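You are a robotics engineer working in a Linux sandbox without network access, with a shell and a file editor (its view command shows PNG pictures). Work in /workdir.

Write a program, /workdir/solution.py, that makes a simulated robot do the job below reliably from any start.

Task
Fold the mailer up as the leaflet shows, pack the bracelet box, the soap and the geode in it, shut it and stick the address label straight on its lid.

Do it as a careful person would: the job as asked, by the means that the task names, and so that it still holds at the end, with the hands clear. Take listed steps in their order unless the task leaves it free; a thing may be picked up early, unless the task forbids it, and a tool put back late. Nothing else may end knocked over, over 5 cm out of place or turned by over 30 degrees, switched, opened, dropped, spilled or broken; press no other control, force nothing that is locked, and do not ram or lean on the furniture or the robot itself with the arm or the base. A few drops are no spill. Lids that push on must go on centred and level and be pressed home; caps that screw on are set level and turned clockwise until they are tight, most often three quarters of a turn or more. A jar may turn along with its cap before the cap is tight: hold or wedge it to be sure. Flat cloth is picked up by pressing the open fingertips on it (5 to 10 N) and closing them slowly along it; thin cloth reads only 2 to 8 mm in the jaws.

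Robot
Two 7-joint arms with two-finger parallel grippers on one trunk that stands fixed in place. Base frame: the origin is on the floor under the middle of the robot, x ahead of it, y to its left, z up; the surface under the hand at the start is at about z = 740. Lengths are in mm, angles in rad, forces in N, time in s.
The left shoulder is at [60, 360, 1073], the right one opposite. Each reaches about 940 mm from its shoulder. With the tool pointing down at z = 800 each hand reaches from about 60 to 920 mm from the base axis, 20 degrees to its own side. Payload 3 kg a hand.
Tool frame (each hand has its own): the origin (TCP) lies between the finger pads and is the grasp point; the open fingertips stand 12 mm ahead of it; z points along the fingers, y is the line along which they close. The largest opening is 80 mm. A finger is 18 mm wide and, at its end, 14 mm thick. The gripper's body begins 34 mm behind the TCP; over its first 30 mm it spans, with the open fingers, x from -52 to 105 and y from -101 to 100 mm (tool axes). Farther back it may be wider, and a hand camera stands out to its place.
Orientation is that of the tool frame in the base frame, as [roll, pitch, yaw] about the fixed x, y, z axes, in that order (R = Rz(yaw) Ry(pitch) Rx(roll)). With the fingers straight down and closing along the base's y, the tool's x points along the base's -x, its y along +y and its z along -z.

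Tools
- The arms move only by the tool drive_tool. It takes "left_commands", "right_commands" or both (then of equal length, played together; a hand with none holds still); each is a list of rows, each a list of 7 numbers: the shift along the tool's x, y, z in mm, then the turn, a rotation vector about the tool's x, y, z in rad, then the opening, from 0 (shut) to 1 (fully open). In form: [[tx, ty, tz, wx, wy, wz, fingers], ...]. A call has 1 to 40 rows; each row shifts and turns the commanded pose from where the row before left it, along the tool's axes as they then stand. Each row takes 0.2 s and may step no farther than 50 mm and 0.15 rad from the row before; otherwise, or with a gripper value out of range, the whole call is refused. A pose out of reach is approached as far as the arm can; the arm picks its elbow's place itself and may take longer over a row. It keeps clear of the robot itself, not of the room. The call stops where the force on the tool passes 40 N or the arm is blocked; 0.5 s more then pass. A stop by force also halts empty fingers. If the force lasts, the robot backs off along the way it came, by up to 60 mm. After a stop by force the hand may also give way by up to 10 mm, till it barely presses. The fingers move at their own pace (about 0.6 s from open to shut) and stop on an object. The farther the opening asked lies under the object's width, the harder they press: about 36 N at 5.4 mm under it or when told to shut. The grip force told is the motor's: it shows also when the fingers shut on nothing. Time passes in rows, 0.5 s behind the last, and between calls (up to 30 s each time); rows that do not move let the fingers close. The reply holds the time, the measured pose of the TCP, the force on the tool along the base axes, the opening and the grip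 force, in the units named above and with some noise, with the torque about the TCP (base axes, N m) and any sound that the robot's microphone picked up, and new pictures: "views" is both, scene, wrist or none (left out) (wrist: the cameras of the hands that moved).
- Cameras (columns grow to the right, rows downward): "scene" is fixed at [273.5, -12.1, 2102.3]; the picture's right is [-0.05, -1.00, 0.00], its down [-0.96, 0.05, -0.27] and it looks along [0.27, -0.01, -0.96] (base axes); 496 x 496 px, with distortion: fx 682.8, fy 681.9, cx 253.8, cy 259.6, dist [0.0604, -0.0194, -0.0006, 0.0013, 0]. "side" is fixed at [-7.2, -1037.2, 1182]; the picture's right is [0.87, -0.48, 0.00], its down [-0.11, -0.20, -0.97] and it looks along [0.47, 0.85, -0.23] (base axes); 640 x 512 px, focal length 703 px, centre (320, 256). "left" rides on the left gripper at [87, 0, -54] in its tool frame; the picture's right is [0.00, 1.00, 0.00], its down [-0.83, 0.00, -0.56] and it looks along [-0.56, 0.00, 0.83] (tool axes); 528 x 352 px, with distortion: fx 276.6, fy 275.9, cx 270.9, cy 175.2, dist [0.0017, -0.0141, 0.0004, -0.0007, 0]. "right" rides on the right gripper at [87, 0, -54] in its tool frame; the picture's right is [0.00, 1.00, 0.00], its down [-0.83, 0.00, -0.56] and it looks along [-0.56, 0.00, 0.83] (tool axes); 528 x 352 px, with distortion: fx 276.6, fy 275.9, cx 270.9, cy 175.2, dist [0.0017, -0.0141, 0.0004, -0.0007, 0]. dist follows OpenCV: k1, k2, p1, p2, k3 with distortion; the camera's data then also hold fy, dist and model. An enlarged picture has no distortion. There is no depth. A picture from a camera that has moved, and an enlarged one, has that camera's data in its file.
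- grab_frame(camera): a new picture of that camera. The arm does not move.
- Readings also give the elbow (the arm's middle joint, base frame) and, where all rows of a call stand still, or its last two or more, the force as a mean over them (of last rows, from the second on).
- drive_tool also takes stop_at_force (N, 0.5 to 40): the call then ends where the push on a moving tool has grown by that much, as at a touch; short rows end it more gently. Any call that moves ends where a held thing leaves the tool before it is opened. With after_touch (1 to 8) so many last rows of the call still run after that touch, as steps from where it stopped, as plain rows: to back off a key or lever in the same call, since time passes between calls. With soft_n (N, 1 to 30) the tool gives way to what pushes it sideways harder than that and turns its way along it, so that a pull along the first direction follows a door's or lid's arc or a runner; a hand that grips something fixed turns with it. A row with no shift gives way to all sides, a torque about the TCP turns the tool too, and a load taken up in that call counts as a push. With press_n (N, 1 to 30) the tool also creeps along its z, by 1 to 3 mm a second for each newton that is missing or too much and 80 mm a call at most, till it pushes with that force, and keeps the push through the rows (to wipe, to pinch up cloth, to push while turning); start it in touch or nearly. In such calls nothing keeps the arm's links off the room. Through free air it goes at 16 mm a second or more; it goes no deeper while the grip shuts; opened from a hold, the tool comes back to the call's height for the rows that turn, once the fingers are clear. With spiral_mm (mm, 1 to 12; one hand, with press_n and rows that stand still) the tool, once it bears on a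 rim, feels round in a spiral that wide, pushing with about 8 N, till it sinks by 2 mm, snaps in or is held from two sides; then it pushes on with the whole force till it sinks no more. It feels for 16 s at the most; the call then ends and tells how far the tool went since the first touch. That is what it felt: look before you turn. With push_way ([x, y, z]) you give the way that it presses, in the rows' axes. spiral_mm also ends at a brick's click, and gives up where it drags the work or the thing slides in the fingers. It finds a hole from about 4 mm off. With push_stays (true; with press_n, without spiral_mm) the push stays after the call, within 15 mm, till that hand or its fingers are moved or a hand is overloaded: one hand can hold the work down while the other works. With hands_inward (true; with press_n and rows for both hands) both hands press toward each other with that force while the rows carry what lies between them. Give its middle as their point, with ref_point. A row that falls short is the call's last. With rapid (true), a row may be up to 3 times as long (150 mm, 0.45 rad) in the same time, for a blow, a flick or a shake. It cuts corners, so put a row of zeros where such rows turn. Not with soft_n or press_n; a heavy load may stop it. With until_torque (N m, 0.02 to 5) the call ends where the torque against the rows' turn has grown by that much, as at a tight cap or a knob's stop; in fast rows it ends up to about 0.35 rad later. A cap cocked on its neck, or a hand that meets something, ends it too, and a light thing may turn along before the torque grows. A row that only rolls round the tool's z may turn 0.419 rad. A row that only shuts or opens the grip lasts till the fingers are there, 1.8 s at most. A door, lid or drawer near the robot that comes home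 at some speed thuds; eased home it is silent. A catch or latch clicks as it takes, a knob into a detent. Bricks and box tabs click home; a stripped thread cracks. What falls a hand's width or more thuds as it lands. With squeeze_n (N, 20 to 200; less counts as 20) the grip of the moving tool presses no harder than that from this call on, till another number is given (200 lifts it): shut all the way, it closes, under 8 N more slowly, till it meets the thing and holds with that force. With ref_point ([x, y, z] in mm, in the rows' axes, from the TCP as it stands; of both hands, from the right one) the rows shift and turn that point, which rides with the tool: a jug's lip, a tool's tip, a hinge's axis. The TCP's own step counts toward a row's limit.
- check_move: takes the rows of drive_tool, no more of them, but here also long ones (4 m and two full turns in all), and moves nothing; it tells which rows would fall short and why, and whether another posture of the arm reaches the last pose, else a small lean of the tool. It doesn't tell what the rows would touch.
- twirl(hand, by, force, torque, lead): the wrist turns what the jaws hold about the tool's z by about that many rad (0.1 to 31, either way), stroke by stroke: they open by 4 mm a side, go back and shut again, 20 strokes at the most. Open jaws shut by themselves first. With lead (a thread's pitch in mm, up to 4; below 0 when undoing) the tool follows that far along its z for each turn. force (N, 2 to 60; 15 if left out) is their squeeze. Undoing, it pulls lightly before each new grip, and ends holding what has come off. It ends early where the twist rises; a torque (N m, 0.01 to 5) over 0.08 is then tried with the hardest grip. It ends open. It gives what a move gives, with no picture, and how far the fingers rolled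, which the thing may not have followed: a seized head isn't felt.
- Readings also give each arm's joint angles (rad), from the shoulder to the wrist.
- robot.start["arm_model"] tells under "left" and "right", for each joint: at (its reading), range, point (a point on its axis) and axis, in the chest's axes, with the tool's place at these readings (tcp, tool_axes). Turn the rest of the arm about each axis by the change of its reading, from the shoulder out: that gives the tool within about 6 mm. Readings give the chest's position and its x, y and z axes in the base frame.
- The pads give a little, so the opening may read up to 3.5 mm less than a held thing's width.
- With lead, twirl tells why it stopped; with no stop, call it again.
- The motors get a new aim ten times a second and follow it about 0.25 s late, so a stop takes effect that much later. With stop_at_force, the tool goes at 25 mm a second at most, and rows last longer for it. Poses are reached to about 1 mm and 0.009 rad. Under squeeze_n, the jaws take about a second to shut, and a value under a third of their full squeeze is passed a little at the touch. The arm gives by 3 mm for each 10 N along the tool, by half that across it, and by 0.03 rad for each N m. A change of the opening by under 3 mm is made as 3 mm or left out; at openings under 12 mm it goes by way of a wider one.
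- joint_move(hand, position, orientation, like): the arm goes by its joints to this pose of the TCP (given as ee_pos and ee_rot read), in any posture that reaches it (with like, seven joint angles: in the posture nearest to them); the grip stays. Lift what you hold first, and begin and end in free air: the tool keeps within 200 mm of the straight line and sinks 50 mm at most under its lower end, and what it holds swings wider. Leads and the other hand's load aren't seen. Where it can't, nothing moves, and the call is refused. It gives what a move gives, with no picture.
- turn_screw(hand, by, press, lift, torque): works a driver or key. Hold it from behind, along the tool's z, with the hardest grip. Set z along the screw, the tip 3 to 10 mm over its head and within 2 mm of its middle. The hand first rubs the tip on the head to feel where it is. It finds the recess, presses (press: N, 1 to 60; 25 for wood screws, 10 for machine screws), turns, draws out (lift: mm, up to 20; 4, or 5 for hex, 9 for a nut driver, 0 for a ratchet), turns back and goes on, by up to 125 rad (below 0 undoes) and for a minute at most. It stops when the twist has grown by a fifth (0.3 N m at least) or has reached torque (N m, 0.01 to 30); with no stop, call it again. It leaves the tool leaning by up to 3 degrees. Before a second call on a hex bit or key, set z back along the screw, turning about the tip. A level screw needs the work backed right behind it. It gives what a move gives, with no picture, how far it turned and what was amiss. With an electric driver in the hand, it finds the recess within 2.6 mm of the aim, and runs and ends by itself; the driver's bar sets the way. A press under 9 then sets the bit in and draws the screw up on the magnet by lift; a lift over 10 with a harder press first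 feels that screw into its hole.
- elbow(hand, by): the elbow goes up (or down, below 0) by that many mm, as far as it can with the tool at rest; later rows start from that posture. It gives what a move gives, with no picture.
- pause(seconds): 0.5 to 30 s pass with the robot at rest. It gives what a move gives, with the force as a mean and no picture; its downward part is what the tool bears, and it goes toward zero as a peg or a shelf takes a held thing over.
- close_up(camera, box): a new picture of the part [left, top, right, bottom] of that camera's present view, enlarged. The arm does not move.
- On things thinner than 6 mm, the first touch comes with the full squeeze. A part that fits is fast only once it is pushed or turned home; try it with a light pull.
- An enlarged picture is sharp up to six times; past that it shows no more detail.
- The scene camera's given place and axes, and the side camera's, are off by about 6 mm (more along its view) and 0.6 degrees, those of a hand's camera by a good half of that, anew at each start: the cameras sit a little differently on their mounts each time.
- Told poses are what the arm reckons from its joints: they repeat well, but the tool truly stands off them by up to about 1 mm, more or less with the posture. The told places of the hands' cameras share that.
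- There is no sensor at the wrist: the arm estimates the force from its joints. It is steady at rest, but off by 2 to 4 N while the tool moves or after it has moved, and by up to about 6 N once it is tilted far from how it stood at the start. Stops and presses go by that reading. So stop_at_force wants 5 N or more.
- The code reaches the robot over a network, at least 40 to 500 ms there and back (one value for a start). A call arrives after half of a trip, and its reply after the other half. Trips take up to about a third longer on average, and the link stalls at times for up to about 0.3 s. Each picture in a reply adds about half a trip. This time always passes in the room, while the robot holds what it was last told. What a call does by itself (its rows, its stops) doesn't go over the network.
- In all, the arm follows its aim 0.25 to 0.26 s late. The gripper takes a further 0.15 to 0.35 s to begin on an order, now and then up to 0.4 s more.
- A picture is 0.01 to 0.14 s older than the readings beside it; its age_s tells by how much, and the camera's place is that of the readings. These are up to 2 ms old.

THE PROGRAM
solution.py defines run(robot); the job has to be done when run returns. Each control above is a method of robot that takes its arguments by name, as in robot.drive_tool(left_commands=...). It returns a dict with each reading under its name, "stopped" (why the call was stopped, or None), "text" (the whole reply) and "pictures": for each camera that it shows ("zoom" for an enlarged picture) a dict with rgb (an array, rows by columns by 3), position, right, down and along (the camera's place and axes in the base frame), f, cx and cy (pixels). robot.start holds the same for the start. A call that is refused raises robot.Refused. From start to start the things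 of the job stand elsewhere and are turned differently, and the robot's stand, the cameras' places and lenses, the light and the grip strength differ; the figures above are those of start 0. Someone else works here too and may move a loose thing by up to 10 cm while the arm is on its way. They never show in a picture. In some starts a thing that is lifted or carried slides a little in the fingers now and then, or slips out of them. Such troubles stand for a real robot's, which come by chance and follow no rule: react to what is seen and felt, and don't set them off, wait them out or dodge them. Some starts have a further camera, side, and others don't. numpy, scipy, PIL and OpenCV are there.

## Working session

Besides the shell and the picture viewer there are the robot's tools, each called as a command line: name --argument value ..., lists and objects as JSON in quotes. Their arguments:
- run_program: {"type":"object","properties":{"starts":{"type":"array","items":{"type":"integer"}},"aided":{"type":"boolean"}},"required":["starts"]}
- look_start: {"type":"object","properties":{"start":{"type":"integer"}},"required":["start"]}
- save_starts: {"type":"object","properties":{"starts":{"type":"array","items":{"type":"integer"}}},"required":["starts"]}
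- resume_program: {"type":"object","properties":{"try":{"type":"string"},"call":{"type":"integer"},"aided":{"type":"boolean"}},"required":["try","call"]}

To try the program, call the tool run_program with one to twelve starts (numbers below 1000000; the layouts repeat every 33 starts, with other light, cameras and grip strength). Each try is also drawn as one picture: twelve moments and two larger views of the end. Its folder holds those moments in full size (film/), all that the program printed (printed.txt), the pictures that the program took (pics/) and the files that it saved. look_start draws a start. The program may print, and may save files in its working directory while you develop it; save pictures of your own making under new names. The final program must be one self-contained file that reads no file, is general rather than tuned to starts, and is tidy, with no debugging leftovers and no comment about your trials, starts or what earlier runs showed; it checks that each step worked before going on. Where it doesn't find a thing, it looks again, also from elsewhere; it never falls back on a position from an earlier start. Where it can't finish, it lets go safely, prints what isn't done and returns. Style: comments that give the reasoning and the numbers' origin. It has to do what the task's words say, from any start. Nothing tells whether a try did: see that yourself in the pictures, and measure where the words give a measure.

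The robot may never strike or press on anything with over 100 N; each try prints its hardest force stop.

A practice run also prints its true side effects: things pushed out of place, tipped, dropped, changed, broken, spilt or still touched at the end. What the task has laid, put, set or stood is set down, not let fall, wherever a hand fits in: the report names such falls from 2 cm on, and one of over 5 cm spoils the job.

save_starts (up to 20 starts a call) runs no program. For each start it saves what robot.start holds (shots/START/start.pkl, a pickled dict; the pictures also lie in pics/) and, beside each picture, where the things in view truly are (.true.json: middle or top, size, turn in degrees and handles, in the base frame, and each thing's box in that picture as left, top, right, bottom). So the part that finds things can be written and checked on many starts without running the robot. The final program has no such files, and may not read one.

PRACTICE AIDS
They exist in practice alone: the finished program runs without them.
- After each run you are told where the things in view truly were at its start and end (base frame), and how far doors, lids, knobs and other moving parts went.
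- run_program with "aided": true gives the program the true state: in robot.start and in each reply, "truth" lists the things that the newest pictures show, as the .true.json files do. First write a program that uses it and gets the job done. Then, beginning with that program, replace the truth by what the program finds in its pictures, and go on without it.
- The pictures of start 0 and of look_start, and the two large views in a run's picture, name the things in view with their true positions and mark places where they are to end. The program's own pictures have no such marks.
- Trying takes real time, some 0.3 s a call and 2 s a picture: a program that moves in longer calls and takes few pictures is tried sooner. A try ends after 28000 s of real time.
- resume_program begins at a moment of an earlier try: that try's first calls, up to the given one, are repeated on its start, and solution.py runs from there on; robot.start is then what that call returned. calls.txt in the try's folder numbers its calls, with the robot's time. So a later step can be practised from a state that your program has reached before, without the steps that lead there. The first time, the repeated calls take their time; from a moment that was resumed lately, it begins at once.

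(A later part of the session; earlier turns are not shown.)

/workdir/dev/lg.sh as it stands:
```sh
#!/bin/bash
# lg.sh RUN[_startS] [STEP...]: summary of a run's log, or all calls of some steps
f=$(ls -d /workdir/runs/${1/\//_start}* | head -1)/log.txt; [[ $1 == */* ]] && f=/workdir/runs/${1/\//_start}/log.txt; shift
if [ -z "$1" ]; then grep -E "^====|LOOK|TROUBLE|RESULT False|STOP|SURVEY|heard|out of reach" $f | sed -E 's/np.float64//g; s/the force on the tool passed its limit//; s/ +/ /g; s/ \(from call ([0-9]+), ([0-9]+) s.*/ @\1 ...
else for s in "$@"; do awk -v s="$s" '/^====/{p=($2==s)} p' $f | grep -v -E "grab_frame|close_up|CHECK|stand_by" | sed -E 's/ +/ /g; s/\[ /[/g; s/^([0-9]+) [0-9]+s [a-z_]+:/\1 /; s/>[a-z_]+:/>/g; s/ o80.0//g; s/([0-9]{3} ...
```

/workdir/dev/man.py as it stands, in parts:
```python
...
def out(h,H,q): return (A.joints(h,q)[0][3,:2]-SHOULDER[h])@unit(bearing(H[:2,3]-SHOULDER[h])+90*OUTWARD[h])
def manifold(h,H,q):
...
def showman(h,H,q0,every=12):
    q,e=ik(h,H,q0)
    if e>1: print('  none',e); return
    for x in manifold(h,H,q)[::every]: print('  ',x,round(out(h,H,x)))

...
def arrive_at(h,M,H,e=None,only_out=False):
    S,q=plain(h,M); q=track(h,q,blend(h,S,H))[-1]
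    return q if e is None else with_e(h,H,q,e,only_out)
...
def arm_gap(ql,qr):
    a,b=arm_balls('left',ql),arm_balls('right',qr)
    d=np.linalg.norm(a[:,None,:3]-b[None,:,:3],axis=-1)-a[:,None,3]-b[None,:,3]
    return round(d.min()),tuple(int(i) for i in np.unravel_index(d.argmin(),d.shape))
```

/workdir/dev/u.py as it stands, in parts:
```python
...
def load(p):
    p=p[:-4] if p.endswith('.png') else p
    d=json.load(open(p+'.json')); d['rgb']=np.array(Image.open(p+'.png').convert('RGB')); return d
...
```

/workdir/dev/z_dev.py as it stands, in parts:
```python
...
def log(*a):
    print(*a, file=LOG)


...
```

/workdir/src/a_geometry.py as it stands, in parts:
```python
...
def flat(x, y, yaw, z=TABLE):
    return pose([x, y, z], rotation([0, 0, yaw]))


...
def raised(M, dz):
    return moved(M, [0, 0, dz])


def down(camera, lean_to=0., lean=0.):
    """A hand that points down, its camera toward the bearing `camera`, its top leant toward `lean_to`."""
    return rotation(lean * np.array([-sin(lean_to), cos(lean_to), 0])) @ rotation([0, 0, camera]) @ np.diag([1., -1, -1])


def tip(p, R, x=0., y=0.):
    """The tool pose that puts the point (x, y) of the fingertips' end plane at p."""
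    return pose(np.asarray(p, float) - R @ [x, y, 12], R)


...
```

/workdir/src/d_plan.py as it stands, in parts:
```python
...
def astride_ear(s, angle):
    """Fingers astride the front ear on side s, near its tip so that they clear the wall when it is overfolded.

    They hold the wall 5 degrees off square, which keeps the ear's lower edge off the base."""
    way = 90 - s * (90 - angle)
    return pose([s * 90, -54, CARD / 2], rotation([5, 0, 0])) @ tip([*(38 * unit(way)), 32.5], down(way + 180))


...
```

```bash
cd /workdir && cat dev/man.py; cat /tmp/a.py; cat dev/build.py
```

```text
exec(open('/workdir/dev/tv.py').read())
import types
st0=pickle.load(open('/workdir/shots/0/start.pkl','rb'))
A=Arms(types.SimpleNamespace(start=st0),Room())
def fk(h,q):
    m=st0['arm_model'][h]; M=pose([0,0,1073.2])
    for p,a,at,x in zip(m['point'],m['axis'],m['at'],q):
        R=rotation(np.degrees(x-at)*np.array(a)); M=M@pose(p-R@p,R)
    return M@pose(m['tcp'],np.array(m['tool_axes']).T)
def ik(h,H,q,n=200):
    lo,hi=np.transpose(st0['arm_model'][h]['range']); q=np.array(q,float)
    for i in range(n):
        M=fk(h,q); p,a=A.joints(h,q); e=np.r_[(H[:3,3]-M[:3,3])/300,Rotation.from_matrix(H[:3,:3]@M[:3,:3].T).as_rotvec()]
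        if np.linalg.norm(e)<2e-4: break
        J=np.r_[np.cross(a,M[:3,3]-p).T/300,a.T]; dq=J.T@np.linalg.solve(J@J.T+1e-4*np.eye(6),e)
        q=np.clip(q+dq*min(1,.2/np.abs(dq).max()),lo,hi)
    return q,np.linalg.norm(e)*300
def out(h,H,q): return (A.joints(h,q)[0][3,:2]-SHOULDER[h])@unit(bearing(H[:2,3]-SHOULDER[h])+90*OUTWARD[h])
def manifold(h,H,q):
    lo,hi=np.transpose(st0['arm_model'][h]['range']); res=[]
    for sg in (1,-1):
        x=q.copy(); last=None; part=[]
        for k in range(200):
            p,a=A.joints(h,x); d=np.linalg.svd(np.c_[a,np.cross(p,a)/500].T)[2][-1]
            d*= sg*np.sign(d[6]) if last is None else np.sign(d@last); last=d
            x=ik(h,H,x+.05*d,3)[0]
            if min((x-lo).min(),(hi-x).min())<.02: break
            part.append(x)
        res=part[::-1]+[q] if sg==1 else res+part
    return res
np.set_printoptions(precision=2,suppress=True)
def showman(h,H,q0,every=12):
    q,e=ik(h,H,q0)
    if e>1: print('  none',e); return
    for x in manifold(h,H,q)[::every]: print('  ',x,round(out(h,H,x)))

def track(h,q,poses):
    res=[]; lo,hi=np.transpose(st0['arm_model'][h]['range'])
    for H in poses:
        for i in range(30):
            M=fk(h,q); p,a=A.joints(h,q); e=np.r_[(H[:3,3]-M[:3,3])/300,Rotation.from_matrix(H[:3,:3]@M[:3,:3].T).as_rotvec()]
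            if np.linalg.norm(e)<3e-4: break
            J=np.r_[np.cross(a,M[:3,3]-p).T/300,a.T]; dq=J.T@np.linalg.solve(J@J.T+1e-4*np.eye(6),e); q=np.clip(q+dq*min(1,.05/np.abs(dq).max()),lo,hi)
        res.append(q)
    return res
def plain(h,M):
    S=camera_pose(h,apply(M,[0,50,45]),105*OUTWARD[h],46,420); b=np.radians(bearing(S[:2,3]-SHOULDER[h]))
    q=ik(h,S,[-b*OUTWARD[h],0,0,2.1,0,1,-1])[0]
    return S,min(manifold(h,S,q),key=lambda x:abs(x[2]))
def with_e(h,H,q,e,only_out=False):
    if only_out and out(h,H,q)>e-50: return q
    lo,hi=np.transpose(st0['arm_model'][h]['range']); sg=np.sign(e-out(h,H,q))
    for k in range(60):
        if sg*(out(h,H,q)-e)>=0: break
        p,a=A.joints(h,q); d=.05*np.linalg.svd(np.c_[a,np.cross(p,a)/500].T)[2][-1]
        x=max(q+d,q-d,key=lambda x:sg*out(h,H,x))
        if sg*(out(h,H,x)-out(h,H,q))<=0 or min((x-lo).min(),(hi-x).min())<.1: break
        q=ik(h,H,x,3)[0]
    return q
def arrive_at(h,M,H,e=None,only_out=False):
    S,q=plain(h,M); q=track(h,q,blend(h,S,H))[-1]
    return q if e is None else with_e(h,H,q,e,only_out)
def arm_balls(h,q):
    p,a=A.joints(h,q); w=p[4]; f=-a[4]*np.sign(-a[4]@(w-p[3])); side=-a[5] if h=='left' else a[5]*np.sign(st0['arm_model'][h]['axis'][5][1])
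    T=fk(h,q); fl=T[:3,3]-207*T[:3,2]
    b=[[*w,55],[*(w+85*side),50],[*(w+85*side-70*f),32],[*(w+80*side-130*f),30],[*(w-200*f),58],[*(w-260*f),60],[*(w-320*f),62],[*p[3],65],[*fl,50],[*(fl-50*T[:3,2]),50],[*(fl+60*T[:3,2]),46]]
    return np.array(b)
def arm_gap(ql,qr):
    a,b=arm_balls('left',ql),arm_balls('right',qr)
    d=np.linalg.norm(a[:,None,:3]-b[None,:,:3],axis=-1)-a[:,None,3]-b[None,:,3]
    return round(d.min()),tuple(int(i) for i in np.unravel_index(d.argmin(),d.shape))
exec(open('/workdir/dev/gaps3.py').read().replace("__main__","x"))
def sweep(f,B,L):
    res=[]
    for a,gap,du in ((0,16,25),(0,16,12),(0,16,0),(0,8,0),(0,0,0),(7,0,0),(14,0,0),(28,0,0),(42,0,0),(70,0,0),(100,0,0),(140,0,0)):
        st={'x':0,'y':0,'yaw':0,'back':B,'lid':L}
        b=balls_at(flat(0,0,0)@moved(f(1,a,gap),[du,0,0]),0)
        fr=panel_frames(st)['right wing']; P=apply(np.linalg.inv(fr),b[:,:3])
        d2=np.array([max(0,-cv2.pointPolygonTest(np.float32(PANELS['right wing'][3]),(float(p[0]),float(p[1])),True)) for p in P])
        d=np.hypot(d2,np.maximum(abs(P[:,2]-1.5)-1.5,0))-b[:,3]; k=d.argmin()
        res.append('%3d/%2d%s'%(d[k],k,'+' if P[k,2]>1.5 else '-'))
    return ' '.join(res)
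if __name__=='__main__':
  for args in (((-45,-60,-75,-90),(-25,-30,-50,-70),(40,38,25,25)),((-45,-60,-75,-90),(-10,-15,-30,-50),(40,36,22,14)),((-45,-60,-75,-90),(-25,-22,-30,-50),(42,38,22,14))):
    f=mk(*args); print(args)
    for B,L in ((61,-16),(64,-12),(64,-18),(67,-16),(70,-25),(72,-12)): print('  ',B,L,sweep(f,B,L))
  print(hand_balls(0)[:15,:3].tolist())
"""build.py [final] | [run=NNN step=K] [last=K] [tries=N] [trace=a,b]"""
import sys,glob,pickle,base64
src=''.join(open(f).read()+'\n' for f in sorted(glob.glob('/workdir/src/[a-f]_*.py')))
import re
src=re.sub(r'\n{4,}','\n\n\n',src).rstrip()+'\n'
if 'final' not in sys.argv:
    a=dict(x.split('=') for x in sys.argv[1:])
    state,first='',0
    if 'run' in a:
        d="/workdir/runs/"+a["run"].replace("/","_start") if "/" in a["run"] else glob.glob("/workdir/runs/"+a["run"]+"_*")[0]
        raw=open(f"{d}/state_{a['step']}.pkl",'rb').read(); first=pickle.loads(raw)['call']; state=base64.b64encode(raw).decode()
        print('resume',d.split('/')[-1],first)
    src+=f"\nFIRST_CALL={first}\nSHIFT={a.get('shift',0)}\nLAST_STEP={a.get('last',99)}\nMAX_TRIES={a.get('tries',9)}\nTRACE={[t for t in a.get('trace','').split(',') if t]}\nSPLIT={[t for t in a.get('split','').split(',') if t]}\nSTATE={state!r}\nARM_MODEL={pickle.load(open('/workdir/shots/0/start.pkl','rb'))['arm_model']!r}\n"+open('/workdir/dev/z_dev.py').read()+('\n'+open('/workdir/dev/'+a['exp']+'.py').read() if 'exp' in a else '')
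compile(src,'solution.py','exec')
open('/workdir/solution.py','w').write(src)
```

```bash
cd /workdir && cat dev/z_dev.py; cat dev/el.py; W=200 dev/lg.sh 098/18 7 | head -40
```

```text
# ======== development wrapper (not part of the final program)
import pickle, sys, time, traceback, base64
np.set_printoptions(precision=1, suppress=True, linewidth=250)
LOG = open('log.txt', 'w', buffering=1)
TN = {'front': 'front wall', 'back': 'back wall', 'lid': 'lid', 'tuck': 'tuck flap'}
for _s in ('left ', 'right '):
    TN.update({_s + a: _s + b for a, b in (('back ear', 'back ear'), ('front ear', 'front ear'), ('wing', 'lid wing'), ('outer', 'outer wall'), ('top', 'wall top'), ('inner', 'inner wall'))})
SHORT = {n: (n[0].upper() if ' ' not in n else n[0] + ''.join(w[0] for w in n.split()[1:])) for n in TN}


def log(*a):
    print(*a, file=LOG)


class Spy:
    def __init__(self, robot):
        self._r, self.start, self.Refused = robot, robot.start, robot.Refused
        self.n, self.truth, self.t, self.fresh, self.pics = FIRST_CALL, {}, 0, set(), 0
        self.seen, self.moved = {}, 0
        self.take(robot.start)

    def take(self, r):
        if r.get('truth'):
            self.fresh = {t['name'] for t in r['truth']}
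        for t in r.get('truth') or []:
            self.truth[t['name']] = t
            if r.get('pictures'):
                self.seen[t['name']] = self.n
            self.seen.setdefault(t['name'], -1)

    def state(self):
        m = self.truth.get('mailer')
        if not m:
            return None
        st = {'x': m['centre'][0], 'y': m['centre'][1], 'yaw': m['yaw']}
        st.update({n: self.truth['mailer ' + t]['now'] for n, t in TN.items() if 'mailer ' + t in self.truth and self.seen['mailer ' + t] >= self.moved})
        return st

    def __getattr__(self, name):
        def call(**kw):
            keys = [k for k in kw if k.endswith('_commands')]
            if name == 'drive_tool' and len(kw[keys[0]]) > 2 and any(f'{f.name}:{f.lineno}'.startswith(tuple(SPLIT)) for f in traceback.extract_stack()) \
                    and not any(f.name == 'travel' for f in traceback.extract_stack()):
                for i in range(0, len(kw[keys[0]]), 2):
                    r = call(**{**kw, **{k: kw[k][i:i + 2] for k in keys}})
                    if r['stopped']:
                        break
                return r
            where = '>'.join(f'{f.name}:{f.lineno}' for f in traceback.extract_stack()[:-1] if f.name in Job.__dict__ and f.name not in ('attempt', 'view'))
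            via = [f.name for f in traceback.extract_stack()[:-1] if f.name in Arms.__dict__][:1]
            try:
                r = getattr(self._r, name)(**kw)
            except self.Refused as e:
                self.n += 1
                log(self.n, where, name, 'STOP REFUSED', str(e)[:200])
                raise
            self.n += 1
            self.take(r)
            self.t = r.get('time', self.t)
            if name == 'check_move':
                if 'fall short' in r['text']:
                    log(self.n, where, 'CHECK', r['text'][:230].replace('\n', ' / '))
                return r
            if name in ('grab_frame', 'close_up'):
                self.pics += 1
                log(self.n, name, kw['camera'], 'pic', self.pics)
                return r
            self.moved = self.n
            hands = [h for h in HANDS if h + '_commands' in kw or kw.get('hand') == h]
            rows = max([len(kw[h + '_commands']) for h in hands if h + '_commands' in kw] or [0])
            heard = [l[:260] for l in r['text'].splitlines() if not l.startswith(('stops so far', 'time', 'left_', 'right_', 'chest', 'left joints', 'right joints', 'stopped'))]
            log(self.n, f'{self.t:.0f}s', where, *via, rows or name, *[
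                f"|{h[0]} {np.array(r[h + '_ee_pos'])} F{np.rint(r[h + '_force']).astype(int)} o{r[h + '_opening']:.1f}" + (f" e{(np.array(r[h + '_elbow'][:2]) - SHOULDER[h]) @ unit(bearing(r[h + '_ee_pos'][:2] - SHOULDER[h]) + 90 * OUTWARD[h]):.0f}" + ('f' if r[h + '_joint angles'][1] < 0 else '') + (' WRIST' if abs(r[h + '_joint angles'][4]) > 1.7 and r[h + '_joint angles'][5] < -.1 else '') if rows > 5 or not rows else '') for h in (HANDS if SPLIT else hands or HANDS)],
                *heard, *(['STOP', r['stopped'][:90]] if r['stopped'] else []))
            if TRACE and any(k in where for k in TRACE) and hands:
                self.n += 1
                self.pics += 1
                self.take(self._r.grab_frame(camera='scene'))
                log(self.n, '      true', fmt(self.state()) if 'label' not in where else [self.truth.get('address label', {}).get(k) for k in ('centre', 'yaw', 'tilt')] + [r['right_grip_force']])
            return r
        return call


def fmt(st, other=None):
    if st is None:
        return '-'
    return ' '.join(f"{SHORT.get(k, k)}={v:.0f}" + (f"({wrap(v - other[k]):+.1f})" if other and k in other and abs(wrap(v - other[k])) > (.9 if k in ('x', 'y', 'yaw') else 2.5) else '')
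                    for k, v in st.items() if abs(v) > .6 or k in ('x', 'y', 'yaw') or other and abs(other.get(k, 0)) > 2.5)


SPY = None
_follow, _view_init, _measure = follow, View.__init__, measure_good


def view_init(self, picture, camera, balls):
    _view_init(self, picture, camera, balls)
    self.meta = dict(n=SPY.n, pic=SPY.pics, camera=camera.name, balls=balls, error=camera.error.copy(), gain=camera.gain)


View.__init__ = view_init


def follow(views, guesses, spread):
    t0 = time.process_time()
    st = _follow(views, guesses, spread)
    tr = SPY.state()
    pickle.dump(dict(views=[v.meta for v in views], guesses=guesses, spread=spread, truth=tr, found=st, fresh=SPY.fresh), open(f'look_{SPY.n}.pkl', 'wb'))
    log('   LOOK', fmt(st and {**dict.fromkeys(['x', 'y', 'yaw', *TN], 0.), **st}, tr), '' if st else 'FAILED true: ' + fmt(tr), f'[{time.process_time() - t0:.1f}s', f'{agreement(views, st):.2f}]' if st else ']')
    return st


def measure_good(view, name, near, floor=TABLE):
    g = _measure(view, name, near, floor)
    t = SPY.truth.get(name)
    if view.meta['n'] == SPY.n:
        pickle.dump(dict(view=view.meta, name=name, near=near, floor=floor, truth=t), open(f'good_{SPY.n}.pkl', 'wb'))
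        log('   GOOD', name, None if g is None else (g[:2, 3], round(bearing(g[:, 0]))), t and (t['centre'], t['yaw'], t['tilt']))
    return g


_slid = Job.slid_by


def slid_by(self):
    name, held, mark = self.carried
    s = _slid(self)
    t = SPY.truth.get(name)
    log('   SLID', name, s, 'mark', round(mark, 1), 'true', t and np.array(t['centre']) - apply(self.arms.pose('left') @ held, [0, 0, 9]))
    return s


Job.slid_by = slid_by
_patches = white_patches


def white_patches(view, frame, reach, least_light=1.):
    found = _patches(view, frame, reach, least_light)
    if least_light == 1.:
        t = SPY.truth.get('address label', {})
        log('   LOOK label', view.camera.name, view.meta['pic'], [(p[:2, 3], round(bearing(p[:, 0]), 1)) for p in found], 'frame', frame[:3, 3], round(bearing(frame[:, 1])), 'true', t.get('centre'), t.get('yaw'), t.get('tilt'))
    return found


def run(robot):
    global SPY, STATE, FIRST_CALL, TRACE, SPLIT, LAST_STEP
    fresh = robot.start['time'] < 1
    if fresh and STATE:
        STATE, FIRST_CALL, TRACE, SPLIT, LAST_STEP = '', 0, [], [], 99
    SPY = spy = Spy(robot)
    first = 0
    if STATE:
        spy.start = {**spy.pause(seconds=.5), 'arm_model': pickle.loads(base64.b64decode(STATE)).get('arm_model') or ARM_MODEL}
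    job = Job(spy)
    if STATE:
        saved = pickle.loads(base64.b64decode(STATE))
        first = saved['index'] + SHIFT
        job.room.__dict__.update(saved['room'])
        if job.room.clutter is not None:
            job.room.clutter = ndimage.distance_transform_edt(~np.unpackbits(job.room.clutter)[:job.room.GRID[..., 0].size].reshape(job.room.GRID.shape[:2]).astype(bool)) * job.room.CELL
        for name, d in saved['cameras'].items():
            job.cameras[name].__dict__.update(d)
        job.__dict__.update(saved['job'])
        job.arms.jaws, job.arms.load = saved['jaws'], saved['load']
        job.overview = job.view('scene')
    if 'experiment' in globals() and STATE:
        try:
            experiment(job)
        except Exception:
            print(traceback.format_exc()[-900:])
        return
    steps = job.steps()
    t0 = time.time()
    for index, (what, place, step, tries) in enumerate(steps):
        if index < first:
            continue
        room = dict(job.room.__dict__)
        if room['clutter'] is not None:
            room['clutter'] = np.packbits(room['clutter'] == 0)
        pickle.dump(dict(index=index, call=spy.n, room=room, cameras={n: c.__dict__ for n, c in job.cameras.items()}, jaws=job.arms.jaws, load=job.arms.load,
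                         job={k: v for k, v in job.__dict__.items() if k not in ('robot', 'room', 'arms', 'cameras', 'overview')}), open(f'state_{index}.pkl', 'wb'))
        if index > LAST_STEP:
            break
        log(f'==== {index} {what} (from call {spy.n}, {spy.t:.0f} s, real {time.time() - t0:.0f} s)')

        def logged(attempt):
            try:
                ok = step(attempt)
            except Trouble as t:
                log('   TROUBLE', t)
                raise
            log('   RESULT', ok)
            return ok
        try:
            ok = job.attempt(what, place, logged, min(tries, MAX_TRIES))
        except Exception:
            print(traceback.format_exc()[-900:])
            log(traceback.format_exc())
            return
        if index == 0 and ok:
            log('   SURVEY', fmt(job.room.mailer, spy.state()), 'edge', job.room.edge, job.places, {n: c.error for n, c in job.cameras.items()})
            log('   ', {n: (g[:2, 3], round(bearing(g[:, 0])), spy.truth.get(n, {}).get('centre'), spy.truth.get(n, {}).get('yaw')) for n, g in job.room.goods.items()},
                job.room.label[:3, 3], bearing(job.room.label[:, 0]), spy.truth.get('address label'))
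        if not ok:
            print('FAILED at', index, what)
            break
    else:
        print('ALL DONE')
    print(f'{spy.n} calls, {spy.t:.0f} s, real {time.time() - t0:.0f} s')
import re,sys
for run in sys.argv[1:]:
    print('==',run)
    cur=None; seq={'l':[],'r':[]}
    def flush():
        if cur and (seq['l'] or seq['r']): print(cur,' L:',' '.join(seq['l']),' R:',' '.join(seq['r']))
    for line in open('/workdir/runs/'+run.replace('/','_start')+'/log.txt'):
        if line.startswith('===='):
            flush(); cur=line.split()[1]; seq={'l':[],'r':[]}
        for h,e in re.findall(r'\|([lr]) \[[^|]*? e(-?\d+f?)',line):
            t=('*' if 'joint_move' in line else 's' if 'stand_by' in line else '')+e
            if t[0]=='*' and seq[h] and seq[h][-1][0]=='*': seq[h][-1]=t
            else: seq[h].append(t)
    flush()
==== 7 fold the right ears (from call 272, 491 s, real 453 s)
274 1715>1711>1591 travel 13 |l [474 308 782.6] F[-2 -1 -1] o79.7 e-115f
275 1715>1711>1591 travel joint_move |l [474 308 782.8] F[-2 0 -2] o79.7 e-106f
276 1715>1711>1591 travel joint_move |l [474 308 782.9] F[-2 0 -2] o79.7 e-106f
277 1715>1711>1592 land 3 |l [474 308 758.9] F[-1 0 0] o79.7
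278 1715>1711>1592 land 12 |l [473 308 754.7] F[-2 -1 35] o79.4 e-137f
280 1718>1728 travel 17 |r [567 -30.9 782.5] F[-2 1 -1] o0.0 e16
281 1718>1729 move 3 |r [569 -6.6 782.8] F[-3 1 -2] o0.0
282 1718>1731 move 22 |r [495 57.6 774.3] F[-2 0 0] o0.0 e-97
283 1718>1732 pause pause |l [473 308 754.7] F[-2 -1 36] o79.4 e-137f |r [495 57.5 774.2] F[-2 0 0] o0.0 e-97
284 1718>1733 move 10 |r [505 4.9 782.7] F[-1 2 -1] o0.0 e25
285 1718>1734 move 8 |r [505 -35.8 842.4] F[-2 2 -1] o0.0 e13
 LOOK x=476 y=130 yaw=-90 F=80 B=67 L=-18 T=18 rbe=82 [0.3s 0.99]
291 1718>1740 travel 32 |r [418 2.4 826.4] F[-2 -1 1] o71.6 e-85
292 1718>1741 move 6 |r [418 2.6 785.4] F[-3 2 0] o71.6 e-118
293 1718>1742 grip 1 |r [418 1.7 785.8] F[-1 -2 0] o2.7
294 1718>1746 move 27 |r [440 70.9 788 ] F[1 -4 0] o2.4 e-31
295 1718>1747 pause pause |l [473 308 754.7] F[-3 -1 35] o79.4 e-137f |r [440 70.9 787.9] F[0 -4 1] o2.4 e-30
296 1718>1748 move 12 |r [455 39.2 789.4] F[1 -1 2] o2.7 e-65
297 1718>1749 grip 1 |r [455 39.6 788.7] F[-2 1 -2] o29.7
298 1718>1750 move 5 |r [455 39.6 807.9] F[-2 2 0] o29.7 right hand out of reach, approached as far as the arm can: row 3 (row 3: the arm would meet the other arm; short by 8.0 mm and 0.0 rad)
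 TROUBLE a hand did not reach its place
299 2124 withdraw pause |l [473 308 754.7] F[-3 -1 35] o79.4 e-137f |r [455 39.5 807.8] F[-2 2 0] o29.7 e-64
300 2124 withdraw 1 |r [455 40. 808.3] F[-2 1 -1] o69.7
301 2124 withdraw 11 |r [455 40. 808.2] F[-2 1 -1] o69.7 e-64 right hand out of reach, approached as far as the arm can: row 1 (row 1: the arm would meet the other arm; short by 5.0 mm and 0.0 rad)
302 2124 withdraw joint_move |l [473 308 755.1] F[-2 -2 1] o79.7 e-138f
303 2124 withdraw joint_move |l [473 307 755.2] F[-1 -2 0] o79.7 e-93f
304 2124 withdraw joint_move |r [456 40. 808.1] F[-2 0 -1] o69.7 e-49
305 2124 withdraw joint_move |r [456 40.1 807.7] F[-1 1 0] o69.7 e-13
306 2124 withdraw joint_move |r [456 39.7 807.6] F[-2 2 -1] o69.7 e26
307 2124 withdraw joint_move |r [456 39.8 807.7] F[-2 2 -1] o69.7 e65
308 2124 withdraw joint_move |r [456 39.5 807.8] F[-2 2 0] o69.7 e112
309 2124 withdraw joint_move |r [457 39.4 807.3] F[-1 1 0] o69.7 e159
310 2124 withdraw 11 |l [473 308 810.2] F[-1 -1 -1] o79.7 e-93f
311 2124 withdraw 12 |r [451 39.8 862.7] F[-1 0 0] o69.7 e151
 LOOK x=475 y=131 yaw=-90 F=80 B=67 L=-18 T=18 rbe=84 rfe=87(+3.5) [0.5s 0.99]
328 1715>1711>1591 travel 13 |l [474 309 783.9] F[-3 -1 -1] o79.7 e-98f
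329 1715>1711>1591 travel joint_move |l [473 309 783.8] F[-2 -1 -1] o79.7 e-103f
330 1715>1711>1592 land 4 |l [474 308 759.5] F[-2 -1 -1] o79.7
331 1715>1711>1592 land 12 |l [473 308 754.6] F[1 0 34] o79.4 e-134f
```

```bash
cd /workdir && cat > /tmp/b.py <<'E'
exec(open('/workdir/dev/gaps3.py').read().replace("__main__","x"))
M=flat(475,131,-90)
H=M@tip([-178,0,3],down(180))
q=arrive_at('left',M,H)
print(q,out('left',H,q)); showman('left',H,q,6)
Hr=raised(M@astride_ear(1,88),20)
for e in (-64,0,67,150):
    qr=arrive_at('right',M,Hr,e); print(e,qr,round(out('right',Hr,qr)),[ (round(out('left',H,x)),arm_gap(x,qr)) for x in manifold('left',H,q)[::12]])
E
python3 /tmp/b.py
```

```text
[ 0.14  0.4  -0.01  2.61  0.03  0.13 -1.47] -2.087811706294821
   [-1.5   1.68  1.29  2.49 -1.86  1.49 -0.56] 315
   [-1.44  1.48  1.26  2.48 -1.76  1.31 -0.52] 316
   [-1.37  1.28  1.21  2.47 -1.67  1.13 -0.49] 304
   [-1.28  1.09  1.14  2.47 -1.58  0.94 -0.49] 280
   [-1.18  0.92  1.06  2.47 -1.47  0.77 -0.49] 247
   [-1.05  0.77  0.94  2.48 -1.37  0.61 -0.52] 209
   [-0.9   0.65  0.81  2.49 -1.25  0.48 -0.57] 171
   [-0.74  0.56  0.66  2.51 -1.11  0.37 -0.65] 137
   [-0.58  0.5   0.51  2.53 -0.97  0.29 -0.74] 107
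   [-0.42  0.46  0.38  2.56 -0.81  0.23 -0.85] 80
   [-0.26  0.43  0.26  2.58 -0.63  0.18 -0.98] 57
   [-0.13  0.41  0.16  2.6  -0.43  0.15 -1.13] 37
   [-0.    0.4   0.08  2.61 -0.22  0.13 -1.28] 18
   [ 0.12  0.4   0.    2.61 -0.01  0.13 -1.44] 1
   [ 0.23  0.4  -0.07  2.61  0.2   0.13 -1.6 ] -17
   [ 0.36  0.41 -0.15  2.6   0.41  0.15 -1.76] -35
   [ 0.5   0.43 -0.25  2.58  0.61  0.18 -1.9 ] -55
   [ 0.65  0.45 -0.37  2.56  0.79  0.22 -2.03] -78
   [ 0.81  0.49 -0.5   2.53  0.95  0.28 -2.15] -104
   [ 0.97  0.55 -0.65  2.51  1.1   0.36 -2.24] -134
   [ 1.13  0.64 -0.79  2.5   1.23  0.47 -2.32] -168
   [ 1.28  0.76 -0.93  2.48  1.35  0.6  -2.37] -206
   [ 1.41  0.91 -1.05  2.48  1.47  0.75 -2.4 ] -244
   [ 1.52  1.08 -1.14  2.47  1.57  0.93 -2.41] -278
   [ 1.61  1.27 -1.21  2.47  1.66  1.11 -2.4 ] -302
   [ 1.68  1.46 -1.26  2.48  1.76  1.29 -2.38] -316
   [ 1.74  1.66 -1.29  2.49  1.85  1.48 -2.34] -316
-64 [ 1.24  0.52 -0.41  2.2   0.32  0.42  0.63] -67 [(315, (172, (9, 8))), (304, (172, (9, 8))), (247, (172, (9, 8))), (171, (172, (9, 8))), (107, (163, (1, 1))), (57, (134, (1, 1))), (18, (103, (1, 1))), (-17, (82, (1, 1))), (-55, (66, (1, 10))), (-104, (54, (1, 10))), (-168, (32, (3, 9))), (-244, (2, (6, 3))), (-302, (-51, (5, 2))), (-316, (-36, (4, 1)))]
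0 [ 0.79  0.47  0.    2.21 -0.16  0.41  0.97] 0 [(315, (172, (9, 8))), (304, (172, (9, 8))), (247, (172, (9, 8))), (171, (172, (9, 8))), (107, (172, (9, 8))), (57, (166, (1, 8))), (18, (130, (1, 10))), (-17, (93, (1, 10))), (-55, (66, (1, 10))), (-104, (54, (1, 10))), (-168, (32, (3, 9))), (-244, (7, (3, 9))), (-302, (-9, (6, 3))), (-316, (-6, (5, 1)))]
67 [ 0.32  0.53  0.44  2.18 -0.61  0.49  1.28] 70 [(315, (172, (9, 8))), (304, (172, (9, 8))), (247, (172, (9, 8))), (171, (172, (9, 8))), (107, (172, (9, 8))), (57, (166, (1, 8))), (18, (130, (1, 10))), (-17, (93, (1, 10))), (-55, (66, (1, 10))), (-104, (54, (1, 10))), (-168, (32, (3, 9))), (-244, (7, (3, 9))), (-302, (-4, (3, 8))), (-316, (16, (3, 8)))]
150 [-0.08  0.72  0.85  2.13 -1.02  0.69  1.52] 151 [(315, (172, (9, 8))), (304, (172, (9, 8))), (247, (172, (9, 8))), (171, (172, (9, 8))), (107, (172, (9, 8))), (57, (166, (1, 8))), (18, (130, (1, 10))), (-17, (93, (1, 10))), (-55, (66, (1, 10))), (-104, (54, (1, 10))), (-168, (32, (3, 9))), (-244, (7, (3, 9))), (-302, (-4, (3, 8))), (-316, (16, (3, 8)))]
```

```bash
cd /workdir && ls runs/098_start18 | head -20; sed -n 272,280p runs/098_start18/calls.txt | cut -c1-400; python3 -c "
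import pickle,numpy as np
st=pickle.load(open('shots/0/start.pkl','rb'))
for k,v in st['arm_model']['left'].items(): print(k,np.round(v,2).tolist())
"; python3 dev/el.py 098/18 | sed -n 6,9p | cut -c1-700
```

```text
calls.txt
film
film.png
good_31.pkl
good_34.pkl
good_37.pkl
good_52.pkl
good_67.pkl
log.txt
look_115.pkl
look_130.pkl
look_152.pkl
look_179.pkl
look_208.pkl
look_232.pkl
look_254.pkl
look_272.pkl
look_289.pkl
look_326.pkl
look_365.pkl
272 491.6 s grab_frame
273 492.4 s check_move
274 495.6 s drive_tool
275 496.6 s joint_move
276 497.6 s joint_move
277 498.9 s drive_tool
278 502.0 s drive_tool
279 502.2 s check_move
280 506.3 s drive_tool
at [0.03, 0.07, 0.0, 2.2, 0.0, 0.86, 0.03]
range [[-2.86, 2.86], [-1.73, 1.73], [-2.86, 2.86], [0.1, 3.04], [-2.86, 2.86], [-0.58, 3.12], [-3.65, 2.08]]
point [[60.0, 360.0, 0.0], [60.0, 360.0, 0.0], [83.5, 359.4, 315.1], [165.8, 357.0, 309.0], [510.9, 347.2, 121.8], [510.9, 347.2, 121.8], [599.0, 344.7, 14.9]]
axis [[0.0, 0.0, -1.0], [0.03, 1.0, 0.0], [-0.07, 0.0, -1.0], [0.03, 1.0, -0.0], [-0.76, 0.02, 0.65], [0.03, 1.0, -0.0], [-0.0, 0.0, 1.0]]
4  L: -150f *-130f -154f -156f -152f -151f -147f s172 s-5f *-3f s132  R: 104 104 102 s-22f *-3f
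5  L: 179 181 259 259 274 s128 s-5f *-1f s111 245 204 204 247 s108 s-3f *-3f s119  R: 48 *171 169 169 170 s130 s93 *-0 s-23f
6  L: s131 s-3f *-3f s143  R: 32 35 -99 s60f *1f
7  L: -115f *-106f -137f -137f -137f -137f *-93f -93f s149 s-6f *-2f s118 -98f *-103f -134f -134f -134f *-91f -92f s147 s-5f *-2f s123 -103f *-106f -132f -132f -132f *-93f -93f s151 s-5f *-3f s120 -99f *-108f -132f -133f -132f *-92f -92f s151 s-5f *-2f s128  R: 16 -97 -97 25 13 s1f -85 -118 -31 -30 -65 -64 -64 *159 151 s233 s204 *1 s-34f 55 100 99 69 67 67 *165 155 s236 s209 *0 s-15f 24 24 69 69 35 34 34 *178 173 s247 s218 *-0 s-19f 31 35 75 75 45 44 45 *161 155 s234 s209 *1 s-24fTraceback (most recent call last):
  File "<string>", line 4, in <module>
    for k,v in st['arm_model']['left'].items(): print(k,np.round(v,2).tolist())
                                                        ~~~~~~~~^^^^^
    return _wrapfunc(a, 'round', decimals=decimals, out=out)
    return _wrapit(obj, method, *args, **kwds)
    result = getattr(arr, method)(*args, **kwds)
numpy._core._exceptions._UFuncOutputCastingError: Cannot cast ufunc 'multiply' output from dtype('float64') to dtype('bool') with casting rule 'same_kind'
```

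```bash
cd /workdir && cat > dev/wound.py <<'E'
import re,sys,glob
for f in sorted(sum((glob.glob(f'/workdir/runs/{r}_start*/log.txt') for r in sys.argv[1:]),[])):
    out=[];step=None;pend={}
    for line in open(f):
        if line.startswith('===='): step=line.split()[1]
        if ' travel ' in line:
            for h,e,fl in re.findall(r'\|([lr]) \[[^|]*? e(-?\d+)(f?)',line): pend[h]=(int(e),fl,re.findall(r'([a-z_]+):\d+',line)[-1])
        elif re.match(r'\d+ \d+s',line):
            for h,(e,fl,fn) in pend.items():
                if e<-55 and fn!='stand_by': out.append(f'{step}{h}:{fn[:9]}{e}{fl}')
            pend={}
    print(f.split('/')[-2],' '.join(out))
E
python3 dev/wound.py 095 098
```

```text
095_start10 4r:hold-74f 7r:turn_fron-56 13r:move_box-89
095_start12 4r:hold-79f 7l:hold-73f 8l:turn_fron-72f
095_start13 
095_start15 4r:hold-79f 7l:hold-72f 8l:push_back-112f 13r:move_box-90
095_start3 4r:hold-80f 13r:move_box-64
095_start4 7l:hold-110f 7r:turn_fron-112 8l:push_back-115f
095_start5 4r:hold-81f 7l:hold-70f 8l:turn_fron-82f
095_start8 7r:turn_fron-108 11r:move_box-66
098_start11 4l:lift_edge-136f 7l:hold-129f 7r:turn_fron-85 13r:move_box-83
098_start12 7l:hold-71f 7r:move_box-119
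098_start16 7l:hold-121f 7r:turn_fron-71
098_start17 4r:hold-72f 13r:move_box-73
098_start18 4l:lift_edge-130f 7l:hold-106f 7r:turn_fron-85 7l:hold-103f 7l:hold-106f 7l:hold-108f
098_start19 4r:hold-78f 13r:move_box-83
098_start6 4l:lift_edge-143f 7l:hold-110f 7r:turn_fron-142 13r:move_box-180
098_start8 4l:lift_edge-137f 5l:fold_back-130f 7r:turn_fron-107 13r:move_box-114
```

```bash
cd /workdir && W=170 dev/lg.sh 098/12 7 | head -32; echo; W=170 dev/lg.sh 098/6 7 | head -50
```

```text
==== 7 fold the right ears (from call 329, 620 s, real 565 s)
331 1715>1711>1591 travel 13 |l [498 209 783.5] F[1 0 1] e-99f
332 1715>1711>1591 travel joint_move |l [498 209 783.2] F[0 0 1] e-71f
333 1715>1711>1592 land 3 |l [498 208 759.8] F[0 1 0]
334 1715>1711>1592 land 12 |l [496 208 755 ] F[-2 -1 33] o79.7 e-131f
336 1718>1728 travel 19 |r [592 -130 781.9] F[1 -2 1] o0.0 e25
337 1718>1729 move 3 |r [593 -104 783.2] F[0 -3 -1] o0.0
338 1718>1731 move 22 |r [524 -81.3 789.6] F[2 0 -1] o0.0 e65 STOP stopped in row 18 (right hand): the force on the tool passed its limit at 43 N (the readin
 TROUBLE stopped in row 18 (right hand): the force on the tool passed its limit at 43 N (the readings are from after the stop); the commanded pose is now the measured one
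339 2124 withdraw pause |l [496 215 755.4] F[-1 1 4] e-134f |r [524 -86.1 788.4] F[1 -2 0] o0.0 e58
340 2124 withdraw 11 |r [514 -99.8 840.1] F[0 -1 0] o0.0 e34
341 2124 withdraw 11 |l [496 215 809.8] F[0 0 -2] e-124f
 LOOK x=472 y=64(+1.3) yaw=-96 F=81 B=72 L=-15 T=14(-2.6) rbe=27 [0.6s 0.99]
352 1694 travel 30 |r [416 45.1 844.6] F[1 -2 -1] o58.9 e-119
353 1695 move 7 |r [415 45.5 795.3] F[0 -1 1] o58.9 e-136
354 1696 grip 1 |r [415 45.4 795.7] F[0 -1 1] o2.8
355 1702 move 7 |r [446 5.2 795.8] F[0 0 0] o2.8 e-132
356 1703 grip 1 |r [446 5.4 795.7] F[0 0 0] o60.1
357 1704 move 5 |r [445 4.9 845.1] F[0 -1 -1] o60.1
 LOOK x=500(-0.9) y=30(+1.1) yaw=-89 F=85 B=67 L=-15 T=13(-3.9) rbe=28 [0.5s 0.99]
365 1715>1711>1591 travel 13 |l [499 207 782.4] F[-1 1 1] e12
366 1715>1711>1592 land 3 |l [498 207 760.2] F[-1 0 1]
367 1715>1711>1592 land 12 |l [497 208 755 ] F[-5 2 29] e14
369 1718>1728 travel 19 |r [582 -137 782.6] F[1 -1 1] o0.0 e-28
370 1718>1729 move 3 |r [583 -112 782.8] F[1 -2 -2] o0.0
371 1718>1731 move 18 |r [520 -42. 773.2] F[-1 -2 0] o0.0 e-98
372 1718>1732 pause pause |l [497 208 755 ] F[-5 2 29] e14 |r [520 -42.1 773.2] F[-1 -2 0] o0.0 e-98
373 1718>1733 move 10 |r [530 -95.3 782.3] F[1 -1 -1] o0.0 e-31
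374 1718>1734 move 8 |r [530 -134 841.4] F[2 -1 -2] o0.0 e-24
 LOOK x=500 y=31(+1.6) yaw=-89 F=81 B=67 L=-16 T=14 rbe=90 [0.3s 0.99]
381 1718>1740 travel 32 |r [444 -98.4 825.9] F[0 0 1] o69.4 e-37
382 1718>1741 move 6 |r [443 -97.8 786 ] F[0 1 0] o69.4 e-64

==== 7 fold the right ears (from call 315, 521 s, real 503 s)
317 1715>1711>1591 travel 13 |l [477 376 782.7] F[2 1 1] e-110f
318 1715>1711>1591 travel joint_move |l [477 376 782.9] F[2 2 0] e-107f
319 1715>1711>1591 travel joint_move |l [477 375 783.1] F[2 1 0] e-110f
320 1715>1711>1592 land 3 |l [478 377 758.8] F[0 1 3]
321 1715>1711>1592 land 12 |l [476 377 755 ] F[4 -1 40] e-154f
323 1718>1728 travel 19 |r [575 39.8 783.5] F[2 3 1] o0.0 e83
324 1718>1729 move 3 |r [574 63.7 782.6] F[-1 1 0] o0.0
325 1718>1731 move 22 |r [509 75.1 785.8] F[1 2 1] o0.0 e39 STOP stopped in row 13 (left hand): the force on the tool passed its limit at 40 N (the reading
326 1718>1731 move 11 |l [476 379 755.2] F[3 7 39] e-155f
327 1718>1731 move 11 |r [502 123 773.3] F[-2 -1 0] o0.0 e-100
328 1718>1732 pause pause |l [476 379 755.2] F[3 7 39] e-155f |r [502 123 773.4] F[-1 -1 -1] o0.0 e-99
329 1718>1733 move 10 |r [512 69.3 781.9] F[1 3 2] o0.0 e43
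330 1718>1734 move 8 |r [512 29.7 841.6] F[1 3 0] o0.0 e26
 TROUBLE the holding hand was jolted
333 2124 withdraw pause |l [476 378 755.4] F[1 1 1] e-156f |r [513 29.7 842.1] F[0 4 0] e26
334 2124 withdraw 11 |l [477 379 809.8] F[1 0 -1] e-139f
 LOOK x=471 y=216(-1.3) yaw=-92 F=79 B=66 L=-19 T=18 rbe=81(+3.4) [0.5s 0.99]
344 1715>1711>1591 travel 13 |l [477 393 782.5] F[1 0 1] e3
345 1715>1711>1592 land 3 |l [478 394 759.9] F[0 0 1]
346 1715>1711>1592 land 12 |l [478 394 754.8] F[-1 -1 31] e3
348 1718>1740 travel 33 |r [407 89.1 825.4] F[2 1 0] o70.1 e-142
349 1718>1741 move 5 |r [407 90.9 785.5] F[-1 1 0] o70.1
350 1718>1742 grip 1 |r [407 90.4 785.7] F[-1 -2 1] o2.5
351 1718>1746 move 27 |r [432 160 788 ] F[3 4 0] o2.5 e-75
352 1718>1747 pause pause |l [478 394 754.8] F[-1 -2 32] e3 |r [432 160 788.1] F[3 4 0] o2.5 e-75
353 1718>1748 move 12 |r [446 126 789.5] F[1 4 -1] o2.5 e-111
354 1718>1749 grip 1 |r [446 126 788.7] F[-1 2 0] o29.4
355 1718>1750 move 5 |r [446 127 834.8] F[0 1 -1] o29.4
 LOOK x=470 y=217 yaw=-93 F=80 B=66 L=-19 T=18 rbe=82 rfe=85 [0.3s 0.99]
361 1721>1601>1598 move 4 |l [478 395 755.3] F[0 -1 3]
362 1721>1602 move 3 |l [478 394 781.5] F[2 1 -2]
 RESULT True
```

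```bash
cd /workdir && W=190 dev/lg.sh 098/17 15 | grep -v joint_move | head -90
```

```text
==== 15 pack the soap (from call 498, 927 s, real 932 s)
503 1528>1435 travel 19 |l [783 374 880.7] F[-1 0 0] o80.1 e-25
 GOOD soap (array([784.7, 376 ]), 1) ([785.0, 376.0, 749.0], -179.0, 0)
506 1528>1447 travel 5 |l [782 376 796 ] F[-3 -1 0] o80.1
507 1528>1448 move 8 |l [781 375 760.7] F[0 0 1] o80.1 e-26
508 1528>1449 grip 1 |l [781 375 761 ] F[-1 1 -1] o0.0
509 1528>1451 grip 1 |l [781 375 761 ] F[-1 1 -1] o79.8
 TROUBLE the soap is not in the jaws
510 2124 withdraw pause |l [781 375 761 ] F[-1 1 -1] o79.8 e-26 |r [543 -159 1049.4] F[-1 -1 -1] o80.1 e10f
511 2124 withdraw 11 |l [772 374 815.1] F[-2 0 -1] o79.8 e-27
 LOOK x=573(+2.9) y=33 yaw=-90 F=90 B=90 L=-23 T=19 lbe=90 lfe=90 lo=90 lt=93(+3.5) li=87(-2.7) rbe=90 rfe=90 ro=90 rt=93 ri=87 [0.2s 0.98]
522 1524>1422>1354 travel 13 |l [430 331 1072 ] F[2 -1 1] o79.8 e-37f |r [429 -329 1072.6] F[0 1 0] o80.1 e14f
 GOOD soap None ([718.0, 430.0, 749.0], 171.0, 0)
527 1528>1435 travel 16 |l [716 431 880.9] F[-2 1 0] o79.8 e18
 GOOD soap (array([718.9, 429.8]), -9) ([718.0, 430.0, 749.0], 171.0, 0)
530 1528>1447 travel 5 |l [717 429 796.8] F[1 0 0] o79.8
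531 1528>1448 move 8 |l [717 430 760.9] F[0 1 1] o79.8 e21
532 1528>1449 grip 1 |l [717 430 760.3] F[0 1 1] o63.3
534 1528>1456 move 5 |l [717 430 809.9] F[0 0 -3] o63.3
 LOOK x=573(+3.0) y=33(+0.9) yaw=-90 F=90 B=90 L=-23 T=19 lbe=90 lfe=90 lo=90 lt=93 li=87 rbe=90 rfe=90 ro=90 rt=93 ri=87 [0.2s 0.98]
540 1533 travel 38 |l [597 11.2 844.9] F[0 1 -1] o63.3 e11
 SLID soap [-12.8 -0.1 0. ] mark 0.2 true [-1.6 -0.2 0.8]
 TROUBLE the soap has slid too far in the fingers
542 2124 withdraw pause |l [597 11.2 845.1] F[0 0 -1] o63.3 e11 |r [543 -157 1049 ] F[-2 -1 -1] o80.1 e6f
543 2124 withdraw 11 |l [586 11.8 899.6] F[0 -1 -2] o63.3 e10
545 2126>1491 travel 39 |l [797 328 800.1] F[0 0 -1] o63.3 e6
 SLID soap [15.2 -0.1 -0. ] mark 0.2 true [-1.8 0.3 0.6]
547 2126>1493>1477 move 8 |l [797 330 761.3] F[0 -1 1] o63.3 e4
548 2126>1493>1482 grip 1 |l [797 330 761.5] F[0 -1 0] o71.4
549 2126>1493>1483 move 4 |l [797 330 799.7] F[-1 -1 -2] o71.4
 LOOK x=574(+3.8) y=33 yaw=-90 F=90 B=90 L=-22 T=19 lbe=90 lfe=90 lo=90 lt=93(+3.5) li=87 rbe=90 rfe=90 ro=90 rt=93 ri=87 [0.2s 0.98]
559 1528>1435 travel 13 |l [812 329 881.3] F[-1 -1 -1] o80.1 e-37
 GOOD soap (array([799.7, 330.4]), 0) ([799.0, 330.0, 749.0], 180.0, 0)
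562 1528>1435 travel 2 |l [797 329 880.8] F[1 -1 -1] o80.1
 GOOD soap (array([798.7, 329.9]), 0) ([799.0, 330.0, 749.0], 180.0, 0)
565 1528>1447 travel 5 |l [796 330 795.9] F[0 0 0] o80.1
566 1528>1448 move 8 |l [796 330 760.9] F[0 -1 0] o80.1 e-40
567 1528>1449 grip 1 |l [796 329 760.8] F[-1 0 -1] o63.3
569 1528>1456 move 5 |l [796 330 810.8] F[0 0 -2] o63.3
 LOOK x=573(+2.9) y=33(+1.0) yaw=-90 F=90 B=90 L=-23 T=19 lbe=90 lfe=90 lo=90 lt=93 li=87 rbe=90 rfe=90 ro=90 rt=93 ri=87 [0.2s 0.98]
575 1533 travel 40 |l [594 19.6 852.8] F[0 0 -1] o63.3 e-44
576 1533 travel 1 |l [594 11.9 844.8] F[-1 0 0] o63.3
 SLID soap [-14.1 0. 0. ] mark -6.9 true [-0.7 0. -0.1]
 TROUBLE the soap has slid too far in the fingers
578 2124 withdraw pause |l [594 11.8 844.6] F[-1 0 0] o63.3 e-45 |r [544 -157 1049 ] F[-2 -1 0] o80.1 e6f
579 2124 withdraw 11 |l [585 11.1 898.4] F[0 -1 -1] o63.3 e-39
581 2126>1491 travel 39 |l [798 327 801.6] F[-1 0 0] o63.3 e-45
 SLID soap [-19.3 0. 0. ] mark -6.9 true [-0.6 1.3 -0.9]
583 2126>1493>1477 move 8 |l [798 331 761.4] F[-2 -2 -1] o63.3 e-43
584 2126>1493>1482 grip 1 |l [798 331 761.5] F[-2 -2 -1] o71.4
585 2126>1493>1483 move 4 |l [798 331 800.8] F[-2 0 -2] o71.4
 LOOK x=574(+3.7) y=33 yaw=-90 F=90 B=90 L=-22 T=19 lbe=90 lfe=90 lo=90 lt=93(+3.5) li=87 rbe=90 rfe=90 ro=90 rt=93 ri=87 [0.2s 0.98]
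594 1528>1435 travel 13 |l [779 330 880.3] F[0 -1 0] o80.1 e-40
 GOOD soap (array([800.2, 331 ]), 0) ([799.0, 331.0, 749.0], 180.0, 0)
597 1528>1435 travel 2 |l [796 330 881 ] F[-3 -1 -1] o80.1
 GOOD soap (array([799.2, 331 ]), 0) ([799.0, 331.0, 749.0], 180.0, 0)
600 1528>1447 travel 5 |l [797 331 795.9] F[-1 -1 0] o80.1
601 1528>1448 move 8 |l [796 331 760.5] F[-1 -3 0] o80.1 e-39
602 1528>1449 grip 1 |l [796 331 760.5] F[0 -1 0] o63.3
604 1528>1456 move 5 |l [795 331 810.3] F[1 1 -2] o63.3
 LOOK x=573(+3.2) y=33(+1.0) yaw=-90 F=90 B=90 L=-23 T=19 lbe=90 lfe=90 lo=90 lt=93 li=87 rbe=90 rfe=90 ro=90 rt=93 ri=87 [0.1s 0.98]
610 1533 travel 40 |l [596 19.2 852.3] F[-3 -1 -2] o63.3 e-44
611 1533 travel 1 |l [595 11.7 843.7] F[0 2 -2] o63.3
 SLID soap [-10.6 -0. 0. ] mark -2.7 true [1.1 0.2 0. ]
613 1537 move 2 |l [605 10.9 846.6] F[-1 0 -2] o63.3
614 1538>1477 move 15 |l [606 10.7 819.2] F[-1 1 -1] o63.3 e-44 STOP stopped in row 8 (left hand): the force on the tool changed by as much as was asked; the c
 TROUBLE stopped in row 8 (left hand): the force on the tool changed by as much as was asked; the commanded pose now lies on the row's line, as far along as the tool got
615 2124 withdraw pause |l [605 11. 819.4] F[1 1 -1] o63.3 e-44 |r [543 -157 1049.9] F[-2 0 0] o80.1 e6f
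616 2124 withdraw 11 |l [596 10.9 874 ] F[-2 -2 -2] o63.3 e-39
618 2126>1491 travel 40 |l [769 304 827.6] F[0 -1 0] o35.3 e-44 STOP stopped in row 40 (left hand): the held thing left the tool; the commanded pose is now the
622 1524>1422>1354 travel 13 |l [429 329 1071.4] F[1 -1 -1] o80.1 e61f |r [430 -329 1071.6] F[-2 0 -1] o80.1 e12f
 GOOD soap None ([775.0, 304.0, 749.0], 180.0, 0)
627 1528>1435 travel 12 |l [771 305 879.7] F[-1 0 0] o80.1 e-46
 GOOD soap (array([776.5, 304.9]), 0) ([775.0, 304.0, 749.0], 180.0, 0)
630 1528>1447 travel 5 |l [774 305 797.1] F[-1 -1 0] o80.1
631 1528>1448 move 8 |l [774 304 760.9] F[0 -1 0] o80.1 e-44
632 1528>1449 grip 1 |l [774 304 760.9] F[0 -1 0] o63.3
634 1528>1456 move 5 |l [774 305 810.5] F[-2 -2 -3] o63.3
 LOOK x=585(+5.2) y=30(+1.1) yaw=-86 F=90 B=90 L=-21 T=18 lbe=90 lfe=90 lo=90 lt=93(+3.5) li=87(-2.8) rbe=90 rfe=90 ro=90 rt=93 ri=87 [0.2s 0.98]
640 1533 travel 40 |l [607 9.7 847.1] F[-1 2 0] o63.3 e-50
 SLID soap [-7. -0.5 0. ] mark 5.8 true [-1.4 0.2 -0.4]
642 1537 move 1 |l [615 10.2 847.1] F[-1 -2 -2] o63.3
643 1538>1477 move 15 |l [615 10.1 819.7] F[0 -2 0] o63.3 e-54 STOP stopped in row 7 (left hand): the force on the tool changed by as much as was asked; the c
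 TROUBLE stopped in row 7 (left hand): the force on the tool changed by as much as was asked; the commanded pose now lies on the row's line, as far along as the tool got
644 2124 withdraw pause |l [615 10.1 820.2] F[0 -2 0] o63.3 e-53 |r [542 -157 1050 ] F[-1 0 -1] o80.1 e6f
645 2124 withdraw 11 |l [606 9.4 874.2] F[-1 -2 -3] o63.3 e-49
647 2126>1491 travel 40 |l [798 329 830.5] F[-1 0 0] o63.3 e-47
648 2126>1491 travel 3 |l [798 328 800 ] F[-1 1 1] o63.3
 SLID soap [-24.2 -0. 0. ] mark 5.8 true [-1.8 0.1 -4.3]
650 2126>1493>1477 move 8 |l [798 330 765.6] F[1 1 7] o63.3 e-45
```

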